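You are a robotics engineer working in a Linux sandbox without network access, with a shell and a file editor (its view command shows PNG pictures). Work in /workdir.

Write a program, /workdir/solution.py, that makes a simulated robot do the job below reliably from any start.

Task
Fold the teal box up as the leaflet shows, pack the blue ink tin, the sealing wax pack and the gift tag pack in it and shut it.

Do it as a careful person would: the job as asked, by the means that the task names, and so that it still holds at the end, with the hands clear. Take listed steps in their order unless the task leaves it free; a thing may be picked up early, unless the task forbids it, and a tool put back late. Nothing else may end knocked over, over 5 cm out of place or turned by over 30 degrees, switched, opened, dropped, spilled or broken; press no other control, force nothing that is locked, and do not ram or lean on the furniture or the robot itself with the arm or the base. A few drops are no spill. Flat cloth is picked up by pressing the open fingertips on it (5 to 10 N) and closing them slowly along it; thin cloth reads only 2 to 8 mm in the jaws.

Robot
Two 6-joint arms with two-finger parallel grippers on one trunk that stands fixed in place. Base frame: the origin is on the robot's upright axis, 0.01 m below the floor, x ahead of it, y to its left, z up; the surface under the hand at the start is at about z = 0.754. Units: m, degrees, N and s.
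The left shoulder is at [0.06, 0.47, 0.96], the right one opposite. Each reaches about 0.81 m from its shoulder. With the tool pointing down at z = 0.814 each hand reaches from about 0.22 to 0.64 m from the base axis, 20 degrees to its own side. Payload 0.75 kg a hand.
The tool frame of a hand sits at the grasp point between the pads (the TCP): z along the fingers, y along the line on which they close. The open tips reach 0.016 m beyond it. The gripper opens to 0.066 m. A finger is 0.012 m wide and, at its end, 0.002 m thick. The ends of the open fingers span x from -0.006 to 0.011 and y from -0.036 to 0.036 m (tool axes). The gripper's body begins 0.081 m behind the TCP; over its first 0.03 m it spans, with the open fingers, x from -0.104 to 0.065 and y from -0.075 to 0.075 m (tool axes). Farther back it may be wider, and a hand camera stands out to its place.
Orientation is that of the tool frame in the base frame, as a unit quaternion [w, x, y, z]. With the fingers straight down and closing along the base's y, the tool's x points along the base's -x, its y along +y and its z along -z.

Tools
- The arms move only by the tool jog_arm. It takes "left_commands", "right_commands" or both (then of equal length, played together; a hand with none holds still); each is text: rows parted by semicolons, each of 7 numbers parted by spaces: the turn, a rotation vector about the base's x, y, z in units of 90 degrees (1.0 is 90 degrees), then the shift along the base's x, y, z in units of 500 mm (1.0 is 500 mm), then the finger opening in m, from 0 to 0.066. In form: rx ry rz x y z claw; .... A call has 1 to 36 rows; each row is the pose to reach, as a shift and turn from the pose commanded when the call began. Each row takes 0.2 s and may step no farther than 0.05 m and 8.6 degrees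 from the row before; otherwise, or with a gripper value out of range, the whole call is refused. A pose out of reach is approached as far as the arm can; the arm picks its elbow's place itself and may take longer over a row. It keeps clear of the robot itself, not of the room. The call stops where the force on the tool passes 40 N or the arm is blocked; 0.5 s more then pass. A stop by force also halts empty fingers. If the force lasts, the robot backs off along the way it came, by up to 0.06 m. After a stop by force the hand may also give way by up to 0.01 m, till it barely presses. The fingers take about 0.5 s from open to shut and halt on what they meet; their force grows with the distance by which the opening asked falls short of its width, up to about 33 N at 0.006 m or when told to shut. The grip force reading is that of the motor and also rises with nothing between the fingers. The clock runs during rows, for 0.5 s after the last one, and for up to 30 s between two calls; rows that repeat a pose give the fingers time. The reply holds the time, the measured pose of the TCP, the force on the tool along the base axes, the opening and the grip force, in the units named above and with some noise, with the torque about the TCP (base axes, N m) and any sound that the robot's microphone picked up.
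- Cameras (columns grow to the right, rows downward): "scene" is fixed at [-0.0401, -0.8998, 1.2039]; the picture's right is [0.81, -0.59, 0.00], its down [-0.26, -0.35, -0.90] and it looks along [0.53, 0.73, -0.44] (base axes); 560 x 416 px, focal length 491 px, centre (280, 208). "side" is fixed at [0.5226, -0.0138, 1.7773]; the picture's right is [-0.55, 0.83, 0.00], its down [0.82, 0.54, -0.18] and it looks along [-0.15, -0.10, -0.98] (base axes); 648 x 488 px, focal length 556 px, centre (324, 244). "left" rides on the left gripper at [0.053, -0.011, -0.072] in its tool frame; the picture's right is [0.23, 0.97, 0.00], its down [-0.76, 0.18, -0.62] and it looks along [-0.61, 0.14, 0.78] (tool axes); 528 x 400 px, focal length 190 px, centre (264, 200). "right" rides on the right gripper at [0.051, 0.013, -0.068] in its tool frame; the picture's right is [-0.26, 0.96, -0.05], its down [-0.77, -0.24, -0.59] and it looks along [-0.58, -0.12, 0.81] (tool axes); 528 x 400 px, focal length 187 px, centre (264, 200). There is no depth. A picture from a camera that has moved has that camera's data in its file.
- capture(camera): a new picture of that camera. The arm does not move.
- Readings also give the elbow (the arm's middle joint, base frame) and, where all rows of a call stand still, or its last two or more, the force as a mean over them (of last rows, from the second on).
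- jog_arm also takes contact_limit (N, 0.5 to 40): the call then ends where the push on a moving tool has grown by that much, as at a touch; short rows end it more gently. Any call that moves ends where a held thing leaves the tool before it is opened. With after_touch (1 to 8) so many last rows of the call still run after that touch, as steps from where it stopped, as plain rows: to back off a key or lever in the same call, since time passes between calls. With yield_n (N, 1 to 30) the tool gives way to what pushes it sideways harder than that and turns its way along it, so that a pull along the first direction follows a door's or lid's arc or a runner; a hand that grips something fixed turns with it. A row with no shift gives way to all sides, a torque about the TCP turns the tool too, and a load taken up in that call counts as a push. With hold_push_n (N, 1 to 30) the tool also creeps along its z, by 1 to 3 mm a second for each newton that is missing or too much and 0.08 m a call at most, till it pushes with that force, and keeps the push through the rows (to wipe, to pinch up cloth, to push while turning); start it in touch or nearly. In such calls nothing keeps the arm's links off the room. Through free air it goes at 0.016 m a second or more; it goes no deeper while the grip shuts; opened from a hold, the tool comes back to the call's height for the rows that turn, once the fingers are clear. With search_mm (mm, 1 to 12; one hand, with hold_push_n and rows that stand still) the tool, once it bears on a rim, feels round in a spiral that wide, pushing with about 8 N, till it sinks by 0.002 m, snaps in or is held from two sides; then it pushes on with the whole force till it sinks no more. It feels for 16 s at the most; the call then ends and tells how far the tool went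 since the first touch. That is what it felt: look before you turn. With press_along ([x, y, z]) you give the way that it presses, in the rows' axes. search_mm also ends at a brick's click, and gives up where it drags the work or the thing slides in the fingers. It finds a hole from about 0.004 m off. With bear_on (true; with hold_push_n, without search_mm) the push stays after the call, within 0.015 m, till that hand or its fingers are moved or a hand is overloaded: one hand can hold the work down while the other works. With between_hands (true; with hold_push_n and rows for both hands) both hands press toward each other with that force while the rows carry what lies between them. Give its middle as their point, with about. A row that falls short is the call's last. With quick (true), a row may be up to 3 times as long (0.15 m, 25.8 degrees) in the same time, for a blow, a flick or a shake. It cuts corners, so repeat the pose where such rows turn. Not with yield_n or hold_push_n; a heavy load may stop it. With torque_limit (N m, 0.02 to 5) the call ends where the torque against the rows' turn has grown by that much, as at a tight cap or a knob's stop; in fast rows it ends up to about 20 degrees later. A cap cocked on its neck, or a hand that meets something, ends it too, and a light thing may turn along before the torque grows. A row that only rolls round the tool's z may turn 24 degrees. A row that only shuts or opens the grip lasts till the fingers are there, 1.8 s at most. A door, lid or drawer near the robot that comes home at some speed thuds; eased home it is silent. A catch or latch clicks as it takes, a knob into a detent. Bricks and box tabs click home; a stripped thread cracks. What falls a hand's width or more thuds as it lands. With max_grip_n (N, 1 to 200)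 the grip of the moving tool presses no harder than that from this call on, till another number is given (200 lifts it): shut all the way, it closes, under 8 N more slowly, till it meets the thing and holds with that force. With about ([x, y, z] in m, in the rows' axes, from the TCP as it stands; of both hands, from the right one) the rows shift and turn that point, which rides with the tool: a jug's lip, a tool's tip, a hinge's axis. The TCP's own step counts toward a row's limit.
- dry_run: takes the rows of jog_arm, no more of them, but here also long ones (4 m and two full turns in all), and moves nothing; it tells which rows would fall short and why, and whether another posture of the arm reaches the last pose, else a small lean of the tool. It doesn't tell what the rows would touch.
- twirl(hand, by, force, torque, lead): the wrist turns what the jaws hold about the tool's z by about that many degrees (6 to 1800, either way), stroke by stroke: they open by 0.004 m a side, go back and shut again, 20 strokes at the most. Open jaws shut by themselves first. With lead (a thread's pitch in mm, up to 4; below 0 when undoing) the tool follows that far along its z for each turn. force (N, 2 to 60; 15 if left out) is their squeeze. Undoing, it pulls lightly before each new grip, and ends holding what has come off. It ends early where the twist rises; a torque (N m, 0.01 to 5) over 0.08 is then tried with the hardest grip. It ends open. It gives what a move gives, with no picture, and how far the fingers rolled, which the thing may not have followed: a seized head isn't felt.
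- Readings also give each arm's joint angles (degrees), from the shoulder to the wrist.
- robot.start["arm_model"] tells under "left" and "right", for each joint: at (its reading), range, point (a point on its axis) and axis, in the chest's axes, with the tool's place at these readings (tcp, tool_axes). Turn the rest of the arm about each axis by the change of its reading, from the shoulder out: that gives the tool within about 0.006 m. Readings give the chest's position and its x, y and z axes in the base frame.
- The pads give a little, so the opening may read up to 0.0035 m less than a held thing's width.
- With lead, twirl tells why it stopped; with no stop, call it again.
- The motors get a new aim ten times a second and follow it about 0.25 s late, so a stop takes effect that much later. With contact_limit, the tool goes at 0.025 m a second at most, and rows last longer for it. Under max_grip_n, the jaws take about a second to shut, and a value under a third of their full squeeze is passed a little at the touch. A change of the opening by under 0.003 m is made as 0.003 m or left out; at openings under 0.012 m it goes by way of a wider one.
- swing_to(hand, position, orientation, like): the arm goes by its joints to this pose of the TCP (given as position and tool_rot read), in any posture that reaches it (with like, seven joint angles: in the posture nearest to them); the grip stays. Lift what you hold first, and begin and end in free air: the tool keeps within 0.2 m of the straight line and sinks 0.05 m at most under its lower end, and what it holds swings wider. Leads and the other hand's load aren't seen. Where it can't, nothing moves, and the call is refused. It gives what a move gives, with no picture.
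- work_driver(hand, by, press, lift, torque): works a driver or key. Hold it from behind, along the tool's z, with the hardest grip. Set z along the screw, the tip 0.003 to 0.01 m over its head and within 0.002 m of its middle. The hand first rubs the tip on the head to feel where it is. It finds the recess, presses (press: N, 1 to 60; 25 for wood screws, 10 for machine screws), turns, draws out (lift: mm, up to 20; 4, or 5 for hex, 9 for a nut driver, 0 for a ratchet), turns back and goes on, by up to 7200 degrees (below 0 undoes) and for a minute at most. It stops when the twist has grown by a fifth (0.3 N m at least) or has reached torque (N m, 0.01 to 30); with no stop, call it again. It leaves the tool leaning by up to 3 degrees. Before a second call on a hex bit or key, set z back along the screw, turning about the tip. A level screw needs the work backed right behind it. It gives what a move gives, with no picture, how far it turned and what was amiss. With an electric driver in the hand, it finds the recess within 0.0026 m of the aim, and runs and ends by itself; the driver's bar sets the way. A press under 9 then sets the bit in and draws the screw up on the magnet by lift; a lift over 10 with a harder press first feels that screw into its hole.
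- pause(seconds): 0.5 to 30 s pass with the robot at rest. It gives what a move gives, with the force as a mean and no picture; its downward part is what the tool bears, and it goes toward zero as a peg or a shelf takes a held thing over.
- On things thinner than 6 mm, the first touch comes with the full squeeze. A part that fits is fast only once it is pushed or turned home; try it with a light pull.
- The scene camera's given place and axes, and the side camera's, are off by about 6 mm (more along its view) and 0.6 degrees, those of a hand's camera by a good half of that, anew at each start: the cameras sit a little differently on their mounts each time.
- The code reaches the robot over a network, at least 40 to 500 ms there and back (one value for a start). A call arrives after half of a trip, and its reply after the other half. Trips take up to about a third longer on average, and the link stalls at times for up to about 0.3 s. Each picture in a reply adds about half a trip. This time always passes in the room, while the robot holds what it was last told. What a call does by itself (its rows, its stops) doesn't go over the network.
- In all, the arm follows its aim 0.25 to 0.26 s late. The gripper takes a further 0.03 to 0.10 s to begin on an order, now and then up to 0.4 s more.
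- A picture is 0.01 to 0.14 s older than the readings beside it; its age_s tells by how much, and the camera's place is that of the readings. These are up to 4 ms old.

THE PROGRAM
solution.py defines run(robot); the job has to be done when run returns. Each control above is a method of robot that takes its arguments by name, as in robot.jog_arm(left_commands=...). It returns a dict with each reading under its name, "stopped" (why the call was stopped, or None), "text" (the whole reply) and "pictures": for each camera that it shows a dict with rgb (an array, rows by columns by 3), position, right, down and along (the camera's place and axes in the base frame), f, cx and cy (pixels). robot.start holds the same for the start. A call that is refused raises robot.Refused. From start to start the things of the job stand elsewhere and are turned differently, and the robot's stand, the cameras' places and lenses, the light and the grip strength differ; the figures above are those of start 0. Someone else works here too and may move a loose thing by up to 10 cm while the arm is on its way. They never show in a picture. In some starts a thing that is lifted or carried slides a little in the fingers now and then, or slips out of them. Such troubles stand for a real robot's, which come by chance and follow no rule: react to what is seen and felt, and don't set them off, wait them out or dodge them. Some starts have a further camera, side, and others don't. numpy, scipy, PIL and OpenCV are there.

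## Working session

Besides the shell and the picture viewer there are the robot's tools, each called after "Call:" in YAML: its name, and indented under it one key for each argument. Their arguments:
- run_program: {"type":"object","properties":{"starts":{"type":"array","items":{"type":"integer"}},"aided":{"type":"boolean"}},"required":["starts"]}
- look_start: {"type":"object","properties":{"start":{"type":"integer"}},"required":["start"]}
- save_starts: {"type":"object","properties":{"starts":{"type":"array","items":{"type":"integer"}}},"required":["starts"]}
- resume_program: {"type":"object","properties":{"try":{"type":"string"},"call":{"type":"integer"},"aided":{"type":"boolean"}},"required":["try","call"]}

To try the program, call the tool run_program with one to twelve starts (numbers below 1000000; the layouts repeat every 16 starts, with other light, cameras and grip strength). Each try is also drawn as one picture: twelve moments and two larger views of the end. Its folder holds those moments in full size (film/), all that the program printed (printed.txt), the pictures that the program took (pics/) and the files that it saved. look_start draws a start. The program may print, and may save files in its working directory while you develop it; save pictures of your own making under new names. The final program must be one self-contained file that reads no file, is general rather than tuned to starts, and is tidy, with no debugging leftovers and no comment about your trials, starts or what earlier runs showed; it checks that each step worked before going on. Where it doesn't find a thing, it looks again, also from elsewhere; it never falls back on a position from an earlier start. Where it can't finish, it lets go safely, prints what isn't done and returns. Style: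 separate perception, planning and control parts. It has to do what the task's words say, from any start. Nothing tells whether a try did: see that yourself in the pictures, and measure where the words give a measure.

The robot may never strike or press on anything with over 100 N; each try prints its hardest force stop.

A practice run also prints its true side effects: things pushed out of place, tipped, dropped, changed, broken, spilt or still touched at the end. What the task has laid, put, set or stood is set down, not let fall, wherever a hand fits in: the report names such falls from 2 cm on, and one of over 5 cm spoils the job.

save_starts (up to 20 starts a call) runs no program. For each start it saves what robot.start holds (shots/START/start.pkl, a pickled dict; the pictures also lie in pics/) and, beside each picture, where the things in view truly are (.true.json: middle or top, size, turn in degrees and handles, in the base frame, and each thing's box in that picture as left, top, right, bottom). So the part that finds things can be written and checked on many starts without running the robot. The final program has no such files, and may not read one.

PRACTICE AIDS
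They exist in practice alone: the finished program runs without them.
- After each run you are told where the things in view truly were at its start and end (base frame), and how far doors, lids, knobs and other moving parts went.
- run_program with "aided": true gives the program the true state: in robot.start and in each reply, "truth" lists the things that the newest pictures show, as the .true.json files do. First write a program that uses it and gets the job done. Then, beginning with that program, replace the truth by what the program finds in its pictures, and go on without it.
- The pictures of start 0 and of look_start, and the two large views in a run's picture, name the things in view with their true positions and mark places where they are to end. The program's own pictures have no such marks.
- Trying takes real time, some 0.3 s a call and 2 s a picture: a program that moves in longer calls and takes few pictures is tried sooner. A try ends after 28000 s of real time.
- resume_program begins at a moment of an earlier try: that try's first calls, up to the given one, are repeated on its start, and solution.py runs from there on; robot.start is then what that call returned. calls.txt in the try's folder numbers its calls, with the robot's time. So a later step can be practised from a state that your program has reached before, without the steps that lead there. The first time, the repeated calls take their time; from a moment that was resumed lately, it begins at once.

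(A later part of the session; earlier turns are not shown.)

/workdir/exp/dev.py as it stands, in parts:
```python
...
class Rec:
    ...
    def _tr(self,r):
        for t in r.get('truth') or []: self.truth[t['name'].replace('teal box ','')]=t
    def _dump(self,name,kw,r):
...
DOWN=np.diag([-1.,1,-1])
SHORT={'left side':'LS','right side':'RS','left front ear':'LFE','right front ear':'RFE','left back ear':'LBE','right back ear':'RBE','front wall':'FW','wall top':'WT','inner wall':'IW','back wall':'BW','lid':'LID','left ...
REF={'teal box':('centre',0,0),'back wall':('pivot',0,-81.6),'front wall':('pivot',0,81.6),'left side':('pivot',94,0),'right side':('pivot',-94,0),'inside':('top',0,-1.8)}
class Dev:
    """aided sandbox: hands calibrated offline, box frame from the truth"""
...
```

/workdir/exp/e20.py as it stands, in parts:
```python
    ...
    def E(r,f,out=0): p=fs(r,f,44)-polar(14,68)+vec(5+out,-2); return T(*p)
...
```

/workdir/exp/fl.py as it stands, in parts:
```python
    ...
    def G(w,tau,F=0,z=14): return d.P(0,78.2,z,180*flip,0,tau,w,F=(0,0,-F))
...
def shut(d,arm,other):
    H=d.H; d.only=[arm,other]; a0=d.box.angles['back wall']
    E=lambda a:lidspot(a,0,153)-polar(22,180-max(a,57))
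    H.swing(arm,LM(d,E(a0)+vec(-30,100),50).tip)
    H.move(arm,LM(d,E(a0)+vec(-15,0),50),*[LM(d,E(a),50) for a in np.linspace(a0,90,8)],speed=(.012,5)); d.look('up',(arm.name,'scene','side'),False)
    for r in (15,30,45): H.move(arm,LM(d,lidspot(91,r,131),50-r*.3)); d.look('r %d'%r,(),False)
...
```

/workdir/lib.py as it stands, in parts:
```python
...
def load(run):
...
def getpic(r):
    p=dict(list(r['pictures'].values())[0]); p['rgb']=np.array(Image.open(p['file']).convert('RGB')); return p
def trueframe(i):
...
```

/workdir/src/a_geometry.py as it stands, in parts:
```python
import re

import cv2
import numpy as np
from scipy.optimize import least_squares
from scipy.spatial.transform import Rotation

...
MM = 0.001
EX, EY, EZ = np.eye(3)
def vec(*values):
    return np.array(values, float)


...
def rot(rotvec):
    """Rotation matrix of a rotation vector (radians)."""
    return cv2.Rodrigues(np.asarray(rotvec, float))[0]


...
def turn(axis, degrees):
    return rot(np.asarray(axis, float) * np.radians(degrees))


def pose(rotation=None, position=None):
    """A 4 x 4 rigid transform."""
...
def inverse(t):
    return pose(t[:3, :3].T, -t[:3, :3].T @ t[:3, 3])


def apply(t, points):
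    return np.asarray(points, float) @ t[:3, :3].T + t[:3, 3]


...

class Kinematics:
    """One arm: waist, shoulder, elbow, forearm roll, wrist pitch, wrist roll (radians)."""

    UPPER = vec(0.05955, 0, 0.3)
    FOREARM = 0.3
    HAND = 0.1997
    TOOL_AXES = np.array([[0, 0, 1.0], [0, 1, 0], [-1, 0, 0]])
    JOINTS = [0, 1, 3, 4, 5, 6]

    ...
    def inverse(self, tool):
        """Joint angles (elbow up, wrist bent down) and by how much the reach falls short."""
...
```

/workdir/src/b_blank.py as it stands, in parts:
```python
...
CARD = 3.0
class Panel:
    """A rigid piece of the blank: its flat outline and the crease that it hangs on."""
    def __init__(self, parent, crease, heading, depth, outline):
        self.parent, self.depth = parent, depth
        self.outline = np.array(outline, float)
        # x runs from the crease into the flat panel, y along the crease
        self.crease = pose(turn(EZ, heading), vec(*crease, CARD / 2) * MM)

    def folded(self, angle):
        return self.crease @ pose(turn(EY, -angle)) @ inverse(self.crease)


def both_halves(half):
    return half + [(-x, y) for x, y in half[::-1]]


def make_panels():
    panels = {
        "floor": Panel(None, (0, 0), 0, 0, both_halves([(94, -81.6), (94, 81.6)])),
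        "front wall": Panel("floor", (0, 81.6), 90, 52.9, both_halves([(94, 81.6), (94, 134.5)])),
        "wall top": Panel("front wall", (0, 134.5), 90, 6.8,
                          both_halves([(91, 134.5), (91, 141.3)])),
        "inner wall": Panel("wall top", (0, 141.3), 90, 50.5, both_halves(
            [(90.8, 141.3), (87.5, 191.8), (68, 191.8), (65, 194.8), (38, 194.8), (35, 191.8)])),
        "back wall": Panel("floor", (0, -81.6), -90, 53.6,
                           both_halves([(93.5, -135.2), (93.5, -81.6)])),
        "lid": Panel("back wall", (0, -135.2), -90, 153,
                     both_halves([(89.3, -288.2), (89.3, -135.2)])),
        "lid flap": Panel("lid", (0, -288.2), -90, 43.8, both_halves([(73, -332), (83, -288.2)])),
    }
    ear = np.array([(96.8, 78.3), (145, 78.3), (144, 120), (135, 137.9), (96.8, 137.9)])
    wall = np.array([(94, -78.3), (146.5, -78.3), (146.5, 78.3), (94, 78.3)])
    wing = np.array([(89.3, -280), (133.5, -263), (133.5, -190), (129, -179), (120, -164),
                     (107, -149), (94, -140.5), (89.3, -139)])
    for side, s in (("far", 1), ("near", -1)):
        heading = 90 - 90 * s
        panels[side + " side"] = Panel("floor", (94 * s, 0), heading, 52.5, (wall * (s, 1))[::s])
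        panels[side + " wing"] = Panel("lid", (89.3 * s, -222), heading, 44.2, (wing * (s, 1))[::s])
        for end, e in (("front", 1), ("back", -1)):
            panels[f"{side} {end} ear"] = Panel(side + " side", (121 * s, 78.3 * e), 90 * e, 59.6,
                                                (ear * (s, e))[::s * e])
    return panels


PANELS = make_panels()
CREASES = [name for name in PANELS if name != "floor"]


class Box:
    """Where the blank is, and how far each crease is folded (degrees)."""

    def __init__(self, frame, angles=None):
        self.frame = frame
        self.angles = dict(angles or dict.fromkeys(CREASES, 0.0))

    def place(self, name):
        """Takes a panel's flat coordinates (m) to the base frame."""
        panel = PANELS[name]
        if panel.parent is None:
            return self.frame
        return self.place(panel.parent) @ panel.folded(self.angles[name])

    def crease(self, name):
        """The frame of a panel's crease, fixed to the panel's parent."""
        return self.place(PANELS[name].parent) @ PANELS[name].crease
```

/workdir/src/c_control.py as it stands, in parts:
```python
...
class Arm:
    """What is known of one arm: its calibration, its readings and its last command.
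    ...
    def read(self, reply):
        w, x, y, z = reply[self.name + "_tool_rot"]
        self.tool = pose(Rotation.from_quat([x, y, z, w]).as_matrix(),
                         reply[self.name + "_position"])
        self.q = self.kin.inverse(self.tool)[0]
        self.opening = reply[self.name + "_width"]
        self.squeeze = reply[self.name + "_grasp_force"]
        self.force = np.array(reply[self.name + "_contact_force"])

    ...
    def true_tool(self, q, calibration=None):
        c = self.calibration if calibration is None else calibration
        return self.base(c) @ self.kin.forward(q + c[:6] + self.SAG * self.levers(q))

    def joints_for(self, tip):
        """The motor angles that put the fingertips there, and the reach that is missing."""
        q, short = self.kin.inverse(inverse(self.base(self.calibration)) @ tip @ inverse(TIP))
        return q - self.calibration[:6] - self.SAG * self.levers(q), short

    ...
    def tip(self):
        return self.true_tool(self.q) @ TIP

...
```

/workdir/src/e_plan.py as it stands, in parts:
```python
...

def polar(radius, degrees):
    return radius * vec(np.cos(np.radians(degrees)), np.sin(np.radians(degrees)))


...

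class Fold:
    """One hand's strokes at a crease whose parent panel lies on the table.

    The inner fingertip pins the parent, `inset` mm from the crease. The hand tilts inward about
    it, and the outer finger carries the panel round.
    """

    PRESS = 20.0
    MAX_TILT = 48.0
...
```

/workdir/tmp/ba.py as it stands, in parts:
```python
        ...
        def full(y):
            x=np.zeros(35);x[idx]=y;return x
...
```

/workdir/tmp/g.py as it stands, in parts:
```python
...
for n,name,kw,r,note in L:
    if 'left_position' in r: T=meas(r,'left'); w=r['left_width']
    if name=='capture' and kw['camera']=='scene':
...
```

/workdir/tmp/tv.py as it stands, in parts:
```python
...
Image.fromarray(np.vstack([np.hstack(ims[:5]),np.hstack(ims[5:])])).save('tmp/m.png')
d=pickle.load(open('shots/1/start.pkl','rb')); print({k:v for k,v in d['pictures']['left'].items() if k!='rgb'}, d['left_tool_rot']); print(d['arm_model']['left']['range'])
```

View /workdir/tmp/m.png

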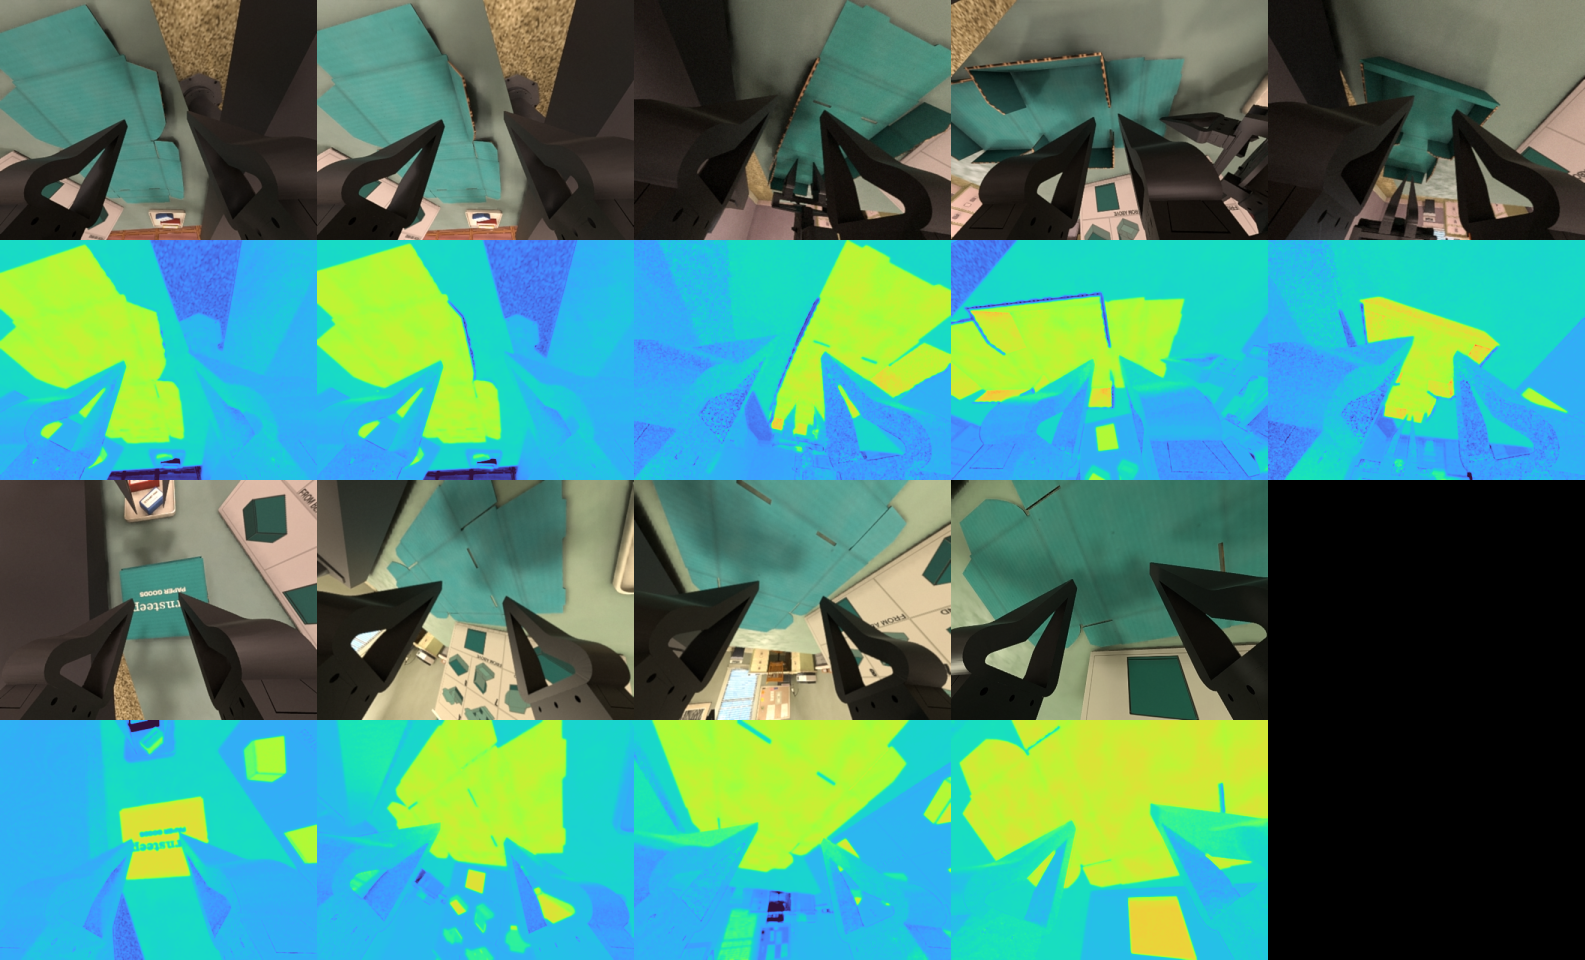

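```bash
cd /workdir && mkdir -p old && cp -r src old/src_v1 && python3 - <<'E'
s=open('src/b_blank.py').read()
s=s.replace('''        "inner wall": Panel("wall top", (0, 141.3), 90, 50.5, both_halves(
            [(90.8, 141.3), (87.5, 191.8), (68, 191.8), (65, 194.8), (38, 194.8), (35, 191.8)])),
''','''        "inner wall": Panel("wall top", (0, 141.3), 90, 50.5,
                            both_halves([(90.8, 141.3), (87.5, 191.8)])),
''')
s=s.replace('''        self.crease = pose(turn(EZ, heading), vec(*crease, CARD / 2) * MM)

    def folded(self, angle):
        return self.crease @ pose(turn(EY, -angle)) @ inverse(self.crease)
''','''        self.crease = pose(turn(EZ, heading), vec(*crease, CARD / 2) * MM)
        self.to_crease = inverse(self.crease)

    def folded(self, angle):
        return self.crease @ pose(turn(EY, -angle)) @ self.to_crease
''')
s=s[:s.index('PANELS = make_panels()')]+'''PANELS = make_panels()
NAMES = list(PANELS)
TAB = np.array([(35, 191.8), (68, 191.8), (65, 194.8), (38, 194.8)])
SLOT = np.array([(33.7, 72.6), (69.2, 72.6), (69.2, 77), (33.7, 77)])


class Sheet:
    """The flat blank as points along its edges, and as a map of the panels (1 px = 1 mm)."""

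    ORIGIN = vec(160, 340)

    def __init__(self):
        pieces = [(k, panel.outline) for k, panel in enumerate(PANELS.values())]
        pieces += [(NAMES.index("inner wall"), (TAB * (s, 1))[::s]) for s in (1, -1)]
        self.map = np.full((550, 320), 255, np.uint8)
        for k, outline in pieces:
            cv2.fillConvexPoly(self.map, np.int32(np.round(outline + self.ORIGIN)), k)
        rows = [(piece, k, *middle, *half) for piece, (k, outline) in enumerate(pieces)
                for a, b in zip(outline, np.roll(outline, -1, 0)) for middle, half in cut(a, b, 7)]
        rows = np.array(rows * 2)
        count = len(rows) // 2
        self.parts = [np.flatnonzero(rows[:, 0] == piece) for piece in range(len(pieces))]
        self.panel = rows[:, 1].astype(int)
        self.points = np.c_[rows[:, 2:4], np.repeat([0, CARD], count)] * MM
        self.halves = np.c_[rows[:, 4:6], np.zeros(2 * count)] * MM
        outward = np.cross(self.halves, EZ)
        self.outward = outward / np.linalg.norm(outward, axis=1, keepdims=True)
        self.lower_cut = np.flatnonzero(self.at(self.points + 2 * MM * self.outward)[:count] == 255)
        self.upper_cut = self.lower_cut + count

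    def at(self, points):
        """Which panel lies at these flat coordinates (m)."""
        cell = np.clip(np.round(points[..., :2] / MM + self.ORIGIN), 0, (319, 549)).astype(int)
        return self.map[cell[..., 1], cell[..., 0]]


SHEET = Sheet()


class Box(Solid):
    """Where the blank is, and how far each crease is folded (degrees)."""

    def __init__(self, frame, angles=None):
        self.frame = frame
        self.angles = {**dict.fromkeys(NAMES[1:], 0.0), **(angles or {})}
        self.place = {"floor": frame}     # takes a panel's flat coordinates to the base frame
        for name, angle in self.angles.items():
            self.place[name] = self.place[PANELS[name].parent] @ PANELS[name].folded(angle)
        self.places = np.array(list(self.place.values()))
        super().__init__(self.turned(SHEET.points) + self.places[SHEET.panel, :3, 3],
                         self.turned(SHEET.halves), SHEET.parts)

    def turned(self, vectors):
        return np.einsum("nij,nj->ni", self.places[SHEET.panel, :3, :3], vectors)

    def folded(self, angles):
        return Box(self.frame, {**self.angles, **angles})

    def moved(self, frame):
        return Box(frame, self.angles)

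    def crease(self, name):
        """The frame of a panel's crease, fixed to the panel's parent."""
        return self.place[PANELS[name].parent] @ PANELS[name].crease

    def hides(self, points, eye):
        """Whether card lies between each of these points and the eye."""
        local = (np.vstack([points, eye]) - self.places[:, None, :3, 3]) @ self.places[:, :3, :3]
        start, ray = local[:, :-1], local[:, -1:] - local[:, :-1]
        way = (CARD / 2 * MM - start[..., 2]) / (ray[..., 2] + 1e-9)
        met = SHEET.at(start + way[..., None] * ray) == np.arange(len(NAMES))[:, None]
        return (met & (way > 0.02) & (way < 1)).any(0)

    def blemishes(self, eye):
        """The cut edges and slots in sight from there, as quadrangles: they are not teal."""
        low, high = self.points[SHEET.lower_cut], self.points[SHEET.upper_cut]
        half = self.halves[SHEET.lower_cut]
        facing = (self.turned(SHEET.outward)[SHEET.lower_cut] * (eye - low)).sum(1) > 0
        quads = np.stack([low - half, low + half, high + half, high - half], 1)[facing]
        slots = [apply(self.frame, np.c_[SLOT * (s, 1), [CARD] * 4] * MM) for s in (1, -1)]
        quads = np.vstack([quads, slots])
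        return quads[~self.hides(quads.mean(1), eye)]
'''
open('src/b_blank.py','w').write(s)
s=open('src/a_geometry.py').read()
s=s.replace('from scipy.optimize import least_squares\n','').replace('import re\n','import itertools\nimport re\n')
s=s.replace('''class Kinematics:''','''def level_pose(x, y, z, yaw):
    return pose(turn(EZ, yaw), (x, y, z))


def polar(radius, degrees):
    return radius * vec(np.cos(np.radians(degrees)), np.sin(np.radians(degrees)))


def bearing(v):
    return np.degrees(np.arctan2(v[1], v[0]))


def cut(a, b, step):
    """A line in pieces of at most that length, each as (middle, half of its vector)."""
    count = int(np.linalg.norm(b - a) / step) + 1
    return [(a + (b - a) * (k + 0.5) / count, (b - a) / (2 * count)) for k in range(count)]


class Solid:
    """Convex parts, given by the middles and half vectors of short pieces of their edges."""

    def __init__(self, points, halves, parts):
        self.points, self.halves, self.parts = points, halves, parts

    @staticmethod
    def of(prisms, step):
        """Each prism is a pair of rings of corners."""
        pieces, parts = [], []
        for low, high in prisms:
            edges = [*zip(low, high), *zip(low, np.roll(low, 1, 0)),
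                     *zip(high, np.roll(high, 1, 0))]
            new = [piece for a, b in edges for piece in cut(a, b, step)]
            new += [(corner, np.zeros(3)) for corner in (*low, *high)]
            parts.append(len(pieces) + np.arange(len(new)))
            pieces += new
        return Solid(*np.array(pieces).transpose(1, 0, 2), parts)

    def placed(self, t):
        return Solid(apply(t, self.points), self.halves @ t[:3, :3].T, self.parts)

    def blemishes(self, eye):
        return np.zeros((0, 4, 3))


def block(xs, ys, zs):
    """An upright prism between these limits."""
    ring = [(xs[0], ys[0]), (xs[1], ys[0]), (xs[1], ys[1]), (xs[0], ys[1])]
    return np.array([[(x, y, z) for x, y in ring] for z in zs], float)


class Kinematics:''')
open('src/a_geometry.py','w').write(s)
s=open('src/e_plan.py').read()
s=s[:s.index('def polar')]+s[s.index('class Fold'):]
open('src/e_plan.py','w').write(s)
E
cat > src/b_hand.py <<'E'


# ======================================================================================
# The shape of a hand, in the tool frame
# ======================================================================================

OPEN = 0.066
TIP = pose(None, vec(3.6, 0, 16) * MM)     # the middle between the fingertips
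FINGER_END = np.array([[(-1.3, 0.1, 16), (8.7, 0.2, 16), (8.4, 2, 16), (-1.3, 2, 16)],
                       [(-15.4, 4, -24), (19.5, 3.3, -24), (16.6, 19.3, -24), (-15, 19, -24)]]) * MM
FINGER_MIDDLE = np.array([FINGER_END[1], block((-28, 28), (4, 24), (-40, -40))[0] * MM])
FINGER_ROOT = block((-28, 28), (4, 24), (-72, -40)) * MM
HAND_BODY = Solid.of([block(*limits) * MM for limits in (
    ((-18, 18), (-73, 73), (-98, -72)),        # rail
    ((18, 62), (-24, 24), (-100, -68)),        # camera
    ((-110, -38), (-25, 25), (-140, -95)),     # bracket
    ((-38, 38), (-38, 38), (-235, -95)))], 0.02)


class Fingers:
    """Both fingers, or parts of them, at any opening."""

    def __init__(self, prisms, step):
        self.shut = Solid.of([prism * (1, side, 1) for side in (1, -1) for prism in prisms], step)

    def at(self, width):
        shift = np.sign(self.shut.points) * EY * width / 2
        return Solid(self.shut.points + shift, self.shut.halves, self.shut.parts)


FINGERS = Fingers([FINGER_END, FINGER_MIDDLE, FINGER_ROOT], 0.015)
FINGER_ENDS = Fingers([FINGER_END], 0.002)
E
sed -i '/^OPEN = /d;/^TIP = /d' src/c_control.py
cat > src/d_perception.py <<'E'


# ======================================================================================
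# Perception
# ======================================================================================

def camera_pose(picture):
    axes = np.array([picture["right"], picture["down"], picture["along"]]).T
    return pose(Rotation.from_matrix(axes).as_matrix(), picture["position"])


def sample(image, pixels):
    """Values at an (n, m, 2) array of pixel positions; NaN outside the picture."""
    return cv2.remap(image, pixels.astype(np.float32), None, cv2.INTER_LINEAR,
                     borderValue=(np.nan,) * 3)


class View:
    """A picture and the place that it was taken from."""

    NEAR = 0.015

    def __init__(self, picture):
        self.rgb = cv2.GaussianBlur(picture["rgb"].astype(np.float32), (0, 0), 0.7) + 4
        self.hue = self.rgb / self.rgb.sum(2, keepdims=True)
        self.teal = 1 - 3 * self.hue[..., 0]
        self.focal, self.centre = picture["f"], vec(picture["cx"], picture["cy"]) - 0.5
        self.pose = camera_pose(picture)
        self.hidden = np.zeros(self.teal.shape, bool)
        self.field = None      # 1 on the thing sought, -1 or less beside it, NaN where hidden

    def hide(self, solid):
        self.hidden |= cv2.dilate(self.paint(solid), np.ones((11, 11), np.uint8)) > 0

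    def seek(self, image, beside, on):
        """Look for a thing by its value in this image, and by that of its background."""
        field = np.clip(2 * (image - beside) / (on - beside) - 1, -2, 1)
        self.field = np.where(self.hidden, np.nan, field).astype(np.float32)

    def project(self, points):
        local = (points - self.pose[:3, 3]) @ self.pose[:3, :3]
        return self.centre + self.focal * local[..., :2] / np.maximum(local[..., 2:], 1e-3)

    def ahead(self, points):
        return (points - self.pose[:3, 3]) @ self.pose[:3, 2] > self.NEAR

    def on_level(self, pixels, z):
        """Where the rays through these pixels meet that height."""
        rays = np.c_[(pixels - self.centre) / self.focal, np.ones(len(pixels))]
        rays = rays @ self.pose[:3, :3].T
        return self.pose[:3, 3] + rays * (z - self.pose[2, 3]) / np.minimum(rays[:, 2:], -1e-3)

    def paint(self, solid, scale=1):
        """The pixels where the solid would show its colour."""
        def corners(points):
            return np.int32(((self.project(points) + 0.5) * scale - 0.5) * 8)
        mask = np.zeros(np.multiply(self.teal.shape, scale), np.uint8)
        pixels, ahead = corners(solid.points), self.ahead(solid.points)
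        for part in solid.parts:
            if ahead[part].sum() > 2:
                cv2.fillConvexPoly(mask, cv2.convexHull(pixels[part[ahead[part]]]), 1, shift=3)
        quads = solid.blemishes(self.pose[:3, 3])
        for quad in corners(quads[self.ahead(quads).all(1)]):
            cv2.fillConvexPoly(mask, quad, 0, shift=3)
        return mask

    def overlap(self, solid):
        return np.nansum(self.field[self.paint(solid) > 0])

    def outline(self, solid):
        """The solid's points that lie on an edge in the picture, and the outward normals there."""
        pixels = self.project(solid.points)
        along = self.project(solid.points + solid.halves) - pixels
        normals = along[:, ::-1] * (1, -1) / (np.linalg.norm(along, axis=1, keepdims=True) + 1e-9)
        probes = (np.array([pixels - 0.7 * normals, pixels + 0.7 * normals]) + 0.5) * 3 - 0.5
        inner, outer = cv2.remap(self.paint(solid, 3), probes.astype(np.float32), None,
                                 cv2.INTER_NEAREST, borderMode=cv2.BORDER_REPLICATE).astype(int)
        seen = np.isfinite(sample(self.field, pixels[None])[0]) & self.ahead(solid.points)
        index = np.flatnonzero((inner != outer) & seen)
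        return index, pixels[index], (normals * (inner - outer)[:, None])[index]

    def match(self, solid, reach):
        """Search along the normals: point numbers, edge pixels, normals, and which were found."""
        index, pixels, normals = self.outline(solid)
        if not len(index):
            return index, pixels, normals, np.zeros(0, bool)
        steps = np.arange(-reach - 2, reach + 2.1, 0.5)
        values = sample(self.field, pixels[:, None] + normals[:, None] * steps[:, None])
        drop, steps = np.nan_to_num(values[:, :-4] - values[:, 4:], nan=-1), steps[2:-2]
        before, here, after = drop[:, :-2], drop[:, 1:-1], drop[:, 2:]
        peaks = np.where((here >= before) & (here > after) & (np.minimum(before, after) > 0),
                         np.minimum(here, 1), 0)
        best = np.arange(len(index)), np.argmax(peaks / (1 + (steps[1:-1] / reach) ** 2), 1)
        a, b, c = before[best], here[best], after[best]
        offsets = steps[1:-1][best[1]] + 0.25 * (a - c) / np.minimum(a - 2 * b + c, -1e-6)
        return index, pixels + normals * offsets[:, None], normals, peaks[best] > 0.4


def fit_edges(views, model, spread, reaches):
    """The parameters that lay a model's edges on those in the pictures.

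    model(x) returns the solid, and may set the views' poses. spread is how far each parameter is
    likely to be from zero. Also returns, for each view, the share of the edges that were met.
    """
    x = np.zeros(len(spread))
    for reach in reaches:
        solid = model(x)
        matches = [view.match(solid, reach) for view in views]
        found = np.concatenate([match[3] for match in matches])
        miss = edge_misses(views, solid, matches)
        slopes = np.array([edge_misses(views, model(x + 0.01 * step), matches) - miss
                           for step in np.diag(spread)]) / 0.01
        change = np.zeros(len(x))
        for _ in range(10):
            weighted = slopes * 0.1 * found / ((reach / 5) ** 2 + (miss + change @ slopes) ** 2)
            change = -np.linalg.solve(weighted @ slopes.T + np.eye(len(x)),
                                      weighted @ miss + x / spread)
        x = x + change * spread
    met = found & (np.abs(edge_misses(views, model(x), matches)) < 1.5)
    ends = np.cumsum([len(match[0]) for match in matches])[:-1]
    return x, np.array([part.sum() / (len(part) + 5) for part in np.split(met, ends)])


def edge_misses(views, solid, matches):
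    return np.concatenate([((view.project(solid.points[index]) - pixels) * normals).sum(1)
                           for view, (index, pixels, normals, _) in zip(views, matches)])


def climb(score, steps, halvings):
    """The parameters with the best score near zero, by ever finer steps in each."""
    x, best = np.zeros(len(steps)), score(np.zeros(len(steps)))
    for k in range(halvings + 1):
        moves = np.vstack([np.diag(steps), -np.diag(steps)]) / 2 ** k
        for _ in range(12):
            last = best
            for move in moves:
                value = score(x + move)
                if value > best:
                    x, best = x + move, value
            if best == last:
                break
    return x


class Grid:
    """The table as a picture from above: rows along x, columns along y."""

    STEP, CORNER, SHAPE = 0.004, vec(0.05, -0.8), (200, 375)

    @classmethod
    def points(cls, z):
        xy = np.indices(cls.SHAPE).transpose(1, 2, 0) * cls.STEP + cls.CORNER
        return np.dstack([xy, np.full(cls.SHAPE, z)])

    @classmethod
    def of(cls, view, image, z):
        points = cls.points(z)
        image = image.copy()
        image[view.hidden] = np.nan
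        return sample(image, np.where(view.ahead(points)[..., None], view.project(points), -9))

    @classmethod
    def cells(cls, points):
        cell = np.round((points[..., :2] - cls.CORNER) / cls.STEP).astype(int)
        return tuple(np.moveaxis(np.clip(cell, 0, np.subtract(cls.SHAPE, 1)), -1, 0))

    @classmethod
    def footprint(cls, solid):
        mask = np.zeros(cls.SHAPE, np.uint8)
        cells = np.int32(cls.cells(solid.points)).T[:, ::-1]
        for part in solid.parts:
            cv2.fillConvexPoly(mask, cv2.convexHull(cells[part]), 1)
        return mask


def spot_blank(views, z):
    """The flat blank's rough place on the whole table, or None."""
    maps = [np.clip((Grid.of(view, view.teal, z) - 0.26) / 0.08, -1, 1) for view in views]
    evidence = np.clip(np.nansum(maps, 0), -1, 1).astype(np.float32)
    points, best, frame = Grid.points(z), 0.25, None
    for yaw in range(-180, 180, 3):
        shape = Grid.footprint(Box(level_pose(*points[95, 95], yaw)))[:191, :191]
        fit = cv2.filter2D(evidence, -1, shape / np.float32(shape.sum()),
                           borderType=cv2.BORDER_CONSTANT)
        if fit.max() > best:
            best, frame = fit.max(), level_pose(*points.reshape(-1, 3)[fit.argmax()], yaw)
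    return None if frame is None else Box(frame)


class Eye:
    """The camera on one hand."""

    SPREAD = np.r_[np.radians([2] * 6), [0.005] * 3, [0.006] * 2, [0.006] * 3]

    def __init__(self, arm, picture):
        self.arm = arm
        self.given = inverse(arm.tool) @ camera_pose(picture)
        self.shift, self.twist = np.zeros(3), np.zeros(3)     # by which the given mount is off
        self.table, self.card = 0.1, 0.4                      # their tealness in this camera

    def mount(self):
        return TIP @ pose(rot(self.twist)) @ pose(None, self.shift - TIP[:3, 3]) @ self.given

    def view(self, picture):
        view = View(picture)
        view.eye, view.opening = self, self.arm.opening
        view.q = self.arm.kin.inverse(view.pose @ inverse(self.given))[0]
        return self.prepare(view)

    def prepare(self, view):
        view.pose, view.hidden = self.mount(), np.zeros_like(view.hidden)
        view.hide(FINGERS.at(view.opening))
        view.seek(view.teal, self.table, self.card)
        self.locate(view)
        return view

    def locate(self, view):
        view.pose = self.arm.true_tool(view.q) @ self.mount()

    def find_fingers(self, views):
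        """Correct the mount by where the open fingers stand in the pictures."""
        view, fingers = views[0], FINGER_ENDS.at(views[0].opening)
        light = np.percentile([v.rgb.mean(2) for v in views], 70, axis=0)
        view.pose = self.given
        on = view.paint(fingers) > 0
        ends = fingers.points[fingers.points[:, 2] > -0.008]
        near = view.paint(Solid(ends, None, [np.arange(len(ends))]))
        view.hidden = cv2.dilate(near, np.ones((31, 31), np.uint8)) == 0
        view.seek(light, np.percentile(light[~on & ~view.hidden], 40), np.median(light[on]))

        def model(x):
            return fingers.placed(pose(None, -x))
        self.shift = fit_edges([view], model, vec(5, 5, 5) * MM, (10, 6, 4, 2, 2))[0]

    def learn_colours(self, views, box):
        kernel, card, table = np.ones((9, 9), np.uint8), [], []
        for view in views:
            mask = view.paint(box)
            rim = cv2.dilate(mask, kernel, iterations=2) > cv2.dilate(mask, kernel)
            card += [view.teal[(cv2.erode(mask, kernel) > 0) & ~view.hidden]]
            table += [view.teal[rim & ~view.hidden]]
        self.card, self.table = np.median(np.concatenate(card)), np.median(np.concatenate(table))


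def calibrate(eyes, views, rough):
    """Fit both arms' errors and the flat blank's place to pictures of it from many postures."""
    def model(x):
        for eye, errors in zip(eyes, x[4:].reshape(len(eyes), -1)):
            eye.arm.calibration, eye.twist = errors[:11], errors[11:]
        for view in views:
            view.eye.locate(view)
        return rough.moved(rough.frame @ level_pose(*x[:4]))

    for eye in eyes:
        eye.find_fingers([view for view in views if view.eye is eye])
    for view in views:
        view.eye.prepare(view)
    rough = slide_to_fit(views[::3], rough)
    for eye in eyes:
        eye.learn_colours([view for view in views if view.eye is eye], rough)
    for view in views:
        view.eye.prepare(view)
    spread = np.r_[0.03, 0.03, 0.01, 5, np.tile(Eye.SPREAD, len(eyes))]
    x, met = fit_edges(views, model, spread, (30, 22, 15, 10, 6, 3, 2, 2))
    box = model(x)
    for eye in eyes:
        eye.learn_colours([view for view in views if view.eye is eye], box)
    return box, met


def slide_to_fit(views, box):
    def moved(x):
        return box.moved(box.frame @ level_pose(x[0], x[1], 0, x[2]))
    return moved(climb(lambda x: overlap(views, moved(x)), (0.016, 0.016, 6), 3))


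def overlap(views, solid):
    return sum(view.overlap(solid) for view in views)


def track(views, box, unsure):
    """The box as these pictures show it, and the share of its edges that were met.

    unsure gives, for the creases that may have changed much, the range to search.
    """
    for _ in range(2 if unsure else 1):
        box = slide_to_fit(views, box)
        for name, (low, high) in unsure.items():
            box = max((box.folded({name: angle}) for angle in np.arange(low, high + 1, 3)),
                      key=lambda candidate: overlap(views, candidate))
    names = [name for name, angle in box.angles.items() if angle or name in unsure]

    def model(x):
        angles = {name: box.angles[name] + change for name, change in zip(names, x[3:])}
        return Box(box.frame @ level_pose(x[0], x[1], 0, x[2]), angles)
    x, met = fit_edges(views, model, np.r_[0.01, 0.01, 3, [3] * len(names)], (8, 5, 3, 2))
    return model(x), met.mean()
E
cat > tmp/t1.py <<'E'
from lib import *
import time,os
for s in sorted(map(int,os.listdir('shots'))):
    d=pickle.load(open(f'shots/{s}/start.pkl','rb')); B,_=trueframe(s); out=[]
    for cams in (['scene'],['scene','left','right']):
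        t=time.time(); b=spot_blank([View(d['pictures'][c]) for c in cams],0.745); e=inverse(B)@b.frame
        out+=[e[:2,3]*1000,round(bearing(e[:,0]))]
    lv=[]
    for c in ('scene','left','right'):
        v=View(d['pictures'][c]); m=v.paint(Box(B)); k=np.ones((9,9),'u1'); br=v.rgb.sum(2)>170
        lv+=[np.median(v.teal[(m>0)&br]),np.median(v.teal[(cv2.dilate(m,k,iterations=3)>cv2.dilate(m,k))&br])]
    print(s,*[np.round(o) for o in out],np.array(lv),'%.1f'%(time.time()-t))
E
./py tmp/t1.py
```

```text
Traceback (most recent call last):
  File "/workdir/tmp/t1.py", line 6, in <module>
    t=time.time(); b=spot_blank([View(d['pictures'][c]) for c in cams],0.745); e=inverse(B)@b.frame
                                                                                            ^^^^^^^
AttributeError: 'NoneType' object has no attribute 'frame'
```

```bash
cd /workdir && sed -i 's/e=inverse(B)@b.frame/e=inverse(B)@b.frame if b else np.eye(4)*0/' tmp/t1.py && ./py tmp/t1.py 2>&1 | grep -v -i warn | grep -v "^ "
```

```text
0 [0. 0.] 0 [10. -8.] 0 [ 0.28 -0.03  0.33  0.01  0.28 -0.08] 0.8
1 [23. 49.] -1 [5. 3.] -1 [ 0.33  0.01  0.3  -0.04  0.29 -0.04] 0.8
2 [0. 0.] 0 [-9. 11.] -5 [ 0.27 -0.04  0.33  0.06  0.31  0.01] 0.8
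3 [0. 0.] 0 [0. 0.] 0 [ 0.26 -0.09  0.34 -0.01  0.3  -0.03] 0.8
4 [0. 0.] 0 [0. 0.] 0 [ 0.27 -0.01  0.27 -0.03  0.25 -0.03] 0.7
5 [ 8. -3.] -1 [  7. -11.] -1 [ 0.33  0.02  0.29 -0.    0.3  -0.01] 0.6
6 [0. 0.] 0 [-4. -5.] 1 [ 0.3  -0.03  0.29 -0.06  0.34 -0.03] 0.6
7 [ 6. 20.] 1 [ 3. 12.] 1 [ 0.43  0.05  0.37 -0.    0.39  0.01] 0.6
8 [13. -6.] 0 [ 9. -6.] 0 [ 0.31 -0.04  0.35  0.02  0.36  0.04] 0.7
9 [11. 29.] 0 [0. 4.] 3 [ 0.33  0.04  0.32  0.01  0.27 -0.02] 0.7
10 [-3.  2.] 1 [-4.  6.] 1 [ 0.3  -0.04  0.38  0.03  0.33  0.02] 0.6
11 [-13.  -4.] -2 [-17.  -4.] -2 [ 0.3  -0.06  0.33 -0.04  0.24 -0.17] 0.6
12 [7. 3.] 0 [11.  2.] 0 [ 0.32 -0.03  0.28 -0.01  0.26 -0.03] 0.6
13 [0. 0.] 0 [0. 0.] 0 [ 0.22 -0.09  0.25 -0.06  0.27 -0.07] 0.6
14 [ 5. -2.] 0 [  2. -10.] 0 [ 0.3  -0.05  0.35  0.01  0.36 -0.04] 0.6
15 [ 13. -22.] 0 [  7. -27.] -3 [ 0.31 -0.05  0.37 -0.08  0.38 -0.01] 0.6
16 [ 6. 16.] 0 [  3. -13.] -3 [ 0.29 -0.03  0.34  0.03  0.34  0.  ] 0.7
17 [ 6. 39.] -1 [ 1. -1.] -1 [ 0.29 -0.01  0.31 -0.04  0.3  -0.01] 0.7
23 [ 20. -26.] 1 [ 14. -15.] 1 [ 0.33 -0.02  0.36  0.01  0.34  0.02] 0.7
29 [0. 0.] 0 [0. 0.] 0 [-0.09 -0.09  0.25 -0.06  0.29 -0.06] 0.7
1007 [0. 0.] 0 [  1. -21.] -3 [ 0.28 -0.05  0.31  0.02  0.28 -0.04] 0.6
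55555 [-10.  -7.] 2 [-4. -1.] -1 [ 0.29 -0.02  0.3  -0.    0.32 -0.02] 0.7
```

```bash
cd /workdir && sed -i 's/z) - 0.26) \/ 0.08/z) - 0.15) \/ 0.08/; s/self.table, self.card = 0.1, 0.4  /self.table, self.card = 0.0, 0.3  /' src/d_perception.py && ./py tmp/t1.py 2>&1 | cut -c1-42 | paste - - - && cat > tmp/t2.py <<'E'
from lib import *
import time
cal=pickle.load(open('tmp/calx.pkl','rb')); keep={}
for run,i in (('003_start1',1),('003_start6',6)):
    L=load(run);B,_=trueframe(i); st=pickle.load(open(f'shots/{i}/start.pkl','rb'))
    for sub in (slice(0,30),slice(0,30,3),slice(1,30,4)):
        t=time.time()
        eyes=[Eye(Arm(h,st),st['pictures'][h]) for h in ('left','right')]
        views=[e.view(getpic(l[3])) for e in eyes for l in [l for l in L if l[1]=='capture' and l[2]['camera']==e.arm.name][sub]]
        rough=spot_blank([View(st['pictures'][c]) for c in ('scene','left','right')],0.745)
        box,met=calibrate(eyes,views,rough); E=inverse(B)@box.frame
        print(run,len(views),'box',E[:3,3]*1000,'%.2f'%bearing(E[:,0]),'met %.2f %.2f'%(met.min(),met.mean()),'%.1fs'%(time.time()-t))
        for e in eyes:
            x=cal[i,e.arm.name]; a=Arm(e.arm.name,st); a.calibration=np.r_[x[:6],x[12:17]]; a.SAG=np.r_[0,x[17:21],0]
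            D=[]
            for X,Y,yaw in itertools.product((.25,.45),(-.05,.1) if a.name=='left' else (-.1,-.4),(-60,90)):
                q=a.joints_for(pose(turn(EZ,yaw)@DOWN,(X,Y,B[2,3])))[0]
                D.append(((inverse(box.frame)@e.arm.true_tool(q)@TIP)-(inverse(B)@a.true_tool(q)@TIP))[:3,3]*1000)
            print('  ',a.name,'shift',e.shift*1000,e.given[:3,:3]@x[9:12]*1000,'tip diff',np.mean(D,0),np.std(D,0),'%.2f %.2f'%(e.card,e.table))
        if len(views)==60: keep[i]=([(e.arm.calibration,e.shift,e.twist,e.card,e.table) for e in eyes],box.frame)
pickle.dump(keep,open('tmp/keep.pkl','wb'))
E
./py tmp/t2.py
```

```text
0 [20. 30.] 0 [ 9. -4.] 0 [ 0.28 -0.03  0.	1 [23. 49.] -1 [5. 3.] -1 [ 0.33  0.01  0.	2 [-8. 19.] 1 [-5. 14.] -2 [ 0.27 -0.04  0
3 [-35. -33.] 2 [ -4. -13.] -4 [ 0.26 -0.0	4 [ -7. -13.] 0 [-6. -5.] 0 [ 0.27 -0.01  	5 [ 8. -3.] -1 [  7. -11.] -1 [ 0.33  0.02
6 [  86. -115.] -161 [-0. -5.] 1 [ 0.3  -0	7 [ 6. 20.] 1 [ 3. 12.] 1 [ 0.43  0.05  0.	8 [13. -6.] 0 [ 9. -6.] 0 [ 0.31 -0.04  0.
9 [11. 29.] 0 [0. 0.] 3 [ 0.33  0.04  0.32	10 [1. 2.] 1 [-3.  2.] 1 [ 0.3  -0.04  0.3	11 [-21.  -4.] 1 [-17.  -4.] 1 [ 0.3  -0.0
12 [7. 3.] 0 [11.  2.] 0 [ 0.32 -0.03  0.2	13 [  7. -25.] -1 [ 29. -16.] -7 [ 0.22 -0	14 [ 5. -2.] 0 [  2. -10.] 0 [ 0.3  -0.05 
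15 [ 13. -22.] 0 [ 10. -27.] -3 [ 0.31 -0.	16 [ 6. 16.] 0 [ 6. -4.] 0 [ 0.29 -0.03  0	17 [10. 38.] -1 [1. 3.] -1 [ 0.29 -0.01  0
23 [ 20. -26.] 1 [ 15. -23.] 1 [ 0.33 -0.0	29 [0. 0.] 0 [  21. -136.] 179 [-0.09 -0.0	1007 [  3. -12.] 0 [  4. -16.] 0 [ 0.28 -0
55555 [-10.  -7.] 2 [-6. -5.] -1 [ 0.29 -0		
003_start1 60 box [ 0.49  0.91 -1.53] 0.08 met 0.57 0.76 7.0s
   left shift [-5.35  0.47  7.63] [-5.51  0.67  7.69] tip diff [ 0.25 -0.41  0.23] [0.09 0.05 0.29] 0.30 -0.04
   right shift [ 3.57  1.75 -2.28] [ 2.64  1.99 -2.63] tip diff [0.46 0.29 0.24] [0.18 0.16 0.26] 0.29 -0.04
003_start1 20 box [-0.32  0.09 -1.28] 0.09 met 0.57 0.74 2.8s
   left shift [-5.34  0.47  7.63] [-5.51  0.67  7.69] tip diff [ 0.43 -0.46  0.19] [0.09 0.11 0.36] 0.30 -0.04
   right shift [ 3.57  1.75 -2.3 ] [ 2.64  1.99 -2.63] tip diff [0.58 0.29 0.22] [0.26 0.27 0.2 ] 0.29 -0.04
003_start1 16 box [ 1.63 -0.98 -1.26] -0.02 met 0.61 0.74 2.3s
   left shift [-5.31  0.46  7.47] [-5.51  0.67  7.69] tip diff [-0.   -0.34  0.13] [0.13 0.55 0.32] 0.30 -0.04
   right shift [ 3.57  1.73 -2.28] [ 2.64  1.99 -2.63] tip diff [-0.03  0.5   0.18] [0.24 0.59 0.19] 0.29 -0.04
003_start6 60 box [-2.9   5.32 -1.34] 0.48 met 0.50 0.73 6.3s
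   left shift [ 0.49 -1.37  2.09] [ 0.44 -1.1   1.94] tip diff [ 0.26 -0.31  0.6 ] [0.17 0.16 0.36] 0.30 -0.05
   right shift [-3.    1.53  0.16] [-3.03  1.71  0.77] tip diff [0.08 0.38 0.  ] [0.15 0.11 0.3 ] 0.34 -0.03
003_start6 20 box [-4.8   4.97 -0.44] 0.48 met 0.61 0.74 2.5s
   left shift [ 0.5  -1.34  2.1 ] [ 0.44 -1.1   1.94] tip diff [ 0.94 -0.42  0.7 ] [0.2  0.49 0.14] 0.30 -0.05
   right shift [-3.01  1.53  0.12] [-3.03  1.71  0.77] tip diff [ 0.88  0.28 -0.37] [0.4  0.19 0.26] 0.34 -0.03
003_start6 16 box [-2.15  3.81 -1.77] 0.47 met 0.66 0.75 2.2s
   left shift [ 0.47 -1.36  2.16] [ 0.44 -1.1   1.94] tip diff [-0.01 -0.14  0.74] [0.27 0.16 0.45] 0.30 -0.05
   right shift [-2.98  1.53  0.12] [-3.03  1.71  0.77] tip diff [-0.48  0.03  0.25] [0.74 0.47 0.29] 0.34 -0.03
```

```bash
cd /workdir && cat > tmp/t3.py <<'E'
from lib import *
import time
exec(open('exp/dev.py').read()); CREASES=NAMES[1:]
keep=pickle.load(open('tmp/keep.pkl','rb'))[1]; st=pickle.load(open('shots/1/start.pkl','rb')); G=keep[1]@inverse(trueframe(1)[0])
eyes={h:Eye(Arm(h,st),st['pictures'][h]) for h in ('left','right')}
for e,k in zip(eyes.values(),keep[0]): e.arm.calibration,e.shift,e.twist,e.card,e.table=k
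rng=np.random.default_rng(0); ims=[]; ang={}
d=Dev.__new__(Dev); d.z=.7518
for run in ('027','029','031','032','036','042'):
    L=load(run+'_start1'); n=0
    for k,l in enumerate(L):
        for t in l[3].get('truth') or []:
            nm=t['name'].replace('teal box ','').replace('left','far').replace('right','near').replace('lid wing','wing')
            if nm in CREASES: ang[nm]=t['now']
        if 'left_width' in l[3]:
            for e in eyes.values(): e.arm.read(l[3])
        if l[1]=='capture' and l[2]['camera']=='side' and L[k-1][1]=='capture' and L[k-1][2]['camera'] in eyes:
            e=eyes[L[k-1][2]['camera']]
            if e.arm.tip[2,3]<0.79: continue
            n+=1
            if run in('027','029') and n%3: continue
            d.frame(l[3]['truth']); true=Box(G@d.B,ang); v=e.view(getpic(L[k-1][3]))
            nm=min(CREASES,key=lambda c:np.linalg.norm(true.crease(c)[:2,3]-e.arm.tip[:2,3])+(0.05 if abs(true.angles[c])<2 else 0))
            t=time.time(); b,met=track([v],Box(true.frame@level_pose(*rng.normal(0,.012,2),0,rng.normal(0,3)),{c:(a+rng.normal(0,2))*(abs(a)>2) for c,a in ang.items()}|{nm:45}),{nm:(0,110)})
            E=inverse(true.frame)@b.frame
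            print(run,l[0],nm,'%.0f -> %.0f'%(true.angles[nm],b.angles[nm]),E[:2,3]*1000,'%.1f met %.2f %.1fs'%(bearing(E[:,0]),met,time.time()-t))
            im=getpic(L[k-1][3])['rgb']; im[v.hidden]//=2
            for p in v.outline(b)[1]: cv2.circle(im,np.int32(p+.5),1,(255,0,0),-1)
            ims.append(cv2.resize(im,None,fx=.7,fy=.7,interpolation=cv2.INTER_AREA))
ims=ims[-12:]
Image.fromarray(np.vstack([np.hstack(ims[k:k+4]) for k in (0,4,8)])).save('tmp/m.png')
E
./py tmp/t3.py
```

```text
027 47 far wing 15 -> 8 [ 0.5 -1.7] 0.3 met 0.89 0.2s
029 27 near wing 61 -> 62 [ 0.6 -0.2] 0.2 met 0.80 0.2s
029 56 near side 50 -> 50 [0.5 0.9] -0.1 met 0.68 0.2s
029 96 lid flap 54 -> 45 [-4.8  4.5] 0.5 met 0.58 0.2s
029 125 far wing 25 -> 39 [ 0.6 -0. ] -0.0 met 0.81 0.2s
029 150 far wing 98 -> 46 [-6.6  3. ] -4.6 met 0.34 0.3s
029 181 far side 37 -> 41 [ 2.  -1.9] 0.3 met 0.62 0.2s
029 207 far back ear 1 -> 6 [ 1.1 -0.2] 0.1 met 0.71 0.3s
029 228 near back ear 4 -> 4 [1.2 1.2] -0.1 met 0.80 0.3s
029 257 near front ear 3 -> 2 [1.5 0.5] -0.1 met 0.71 0.3s
031 33 far back ear 90 -> 89 [0.5 1. ] -0.1 met 0.86 0.2s
031 61 near back ear 92 -> 92 [0.7 1.5] 0.2 met 0.80 0.3s
032 21 far front ear 87 -> 87 [-0.   0.1] -0.1 met 0.69 0.2s
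032 34 near front ear 87 -> 86 [-0.  1.] 0.1 met 0.72 0.3s
036 35 front wall 92 -> 45 [-40.7 -27.4] -0.1 met 0.39 0.3s
036 49 inner wall 77 -> 72 [ 2.  -3.6] -0.2 met 0.77 0.3s
036 56 lid -0 -> -0 [1.5 2.3] 0.3 met 0.67 0.3s
042 5 inner wall 104 -> 0 [-0.4 -1.6] 0.0 met 0.55 0.2s
```

```bash
cd /workdir && cat exp/e14.py | head -30; cat > tmp/t.py <<'E'
from lib import *
for run in sorted(glob.glob('runs/02[2-9]*')):
    try: L=load(run[5:])
    except: continue
    D=[l for l in L if l[1]=='dry_run']
    if D:
        print(run); T=list({l[3]['text'] for l in D}); [print(t[:500]) for t in T[:5]]
E
./py tmp/t.py
```

```text
def run(robot):
    d=Dev(robot); H=d.H; R=d.R; L=d.L; P=d.P
    d.B=pose(None,(0,0,0))
    def ok(arm,*ms):
        r=d.robot.dry_run(**{arm.name+'_commands':'; '.join(H.row(arm,m.tip@inverse(TIP),m.width) for m in ms)}); d.txt=r['text']; return 'would meet' not in r['text'] and 'short by' not in r['text']
    def bis(arm,f,good,bad):
        for k in range(7):
            m=(good+bad)/2
            if ok(arm,*f(m)): good=m
            else: bad=m; why=d.txt
        return round(good), re.findall(r'(would meet[^;)]*|joint \d|reach)',locals().get('why',''))[-1:]
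    H.move(R,P(330,-200,900,90,0,0,66),speed=H.FAST); H.move(L,P(330,300,950,-90,0,0,66),speed=H.FAST)
    ok(R,P(330,-200,800,90,0,0,66)); print(d.txt[:300])
    for y in (0,-120,-350,-470):
        print('y',y,[(z,bis(R,lambda x:[P(330,y,z,90,0,0,66),P(x,y,z,90,0,0,66)],330,130)) for z in (735,755,775)])
    print('yaw0',[(z,bis(R,lambda x:[P(330,-120,z,0,0,0,66),P(x,-120,z,0,0,0,66)],330,130)) for z in (735,755,775,815,840,860)])
    print('tilt40',[(y,bis(R,lambda x:[P(400,y,745,90,-40,0,40),P(x,y,745,90,-40,0,40)],400,200)) for y in (-120,-350,-470)])
    H.move(L,P(330,0,850,-90,0,0,66),speed=H.FAST); print((L.tool@TIP)[:3,3]*1000)
    print('cam-cam',bis(R,lambda y:[P(330,-300,850,90,0,0,66),P(330,y,850,90,0,0,66)],-300,-20))
    print('rail-cam',bis(R,lambda y:[P(330,-300,850,0,0,0,66),P(330,y,850,0,0,0,66)],-300,-20))
    H.move(L,P(330,0,850,-90,0,35,10),speed=H.FAST); print((L.tool@TIP)[:3,3]*1000)
    print('lean',bis(R,lambda y:[P(330,-200,850,90,0,-35,10),P(330,y,850,90,0,-35,10)],-200,10))
runs/026_start1
right hand would fall short: row 2 (row 2: the arm would meet the robot's body; short by 0.005 m and 0.0 degrees; no clear posture reaches the last pose from here; it does with the tool turned by [-11.0, 11.0, 0.0] degrees about the base axes)
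right hand would fall short: row 2 (row 2: the arm would meet the robot's body; short by 0.008 m and 0.0 degrees; no clear posture reaches the last pose from here)
right hand would fall short: row 2 (row 2: the arm would meet the other arm; short by 0.014 m and 0.0 degrees; no clear posture reaches the last pose from here; it does with the tool turned by [0.0, 15.0, 0.0] degrees about the base axes)
right hand would fall short: row 2 (row 2: the arm would meet the other arm; short by 0.005 m and 0.0 degrees; no clear posture reaches the last pose from here; it does with the tool turned by [0.0, 15.0, 0.0] degrees about the base axes)
right hand would fall short: row 1, 2 (row 1: joint 4 at its end (1 is at the shoulder); short by 0.007 m and 1.0 degrees; no clear posture reaches the last pose from here; it does with the tool turned by [0.0, 15.0, 0.0] degrees about the base axes)
```

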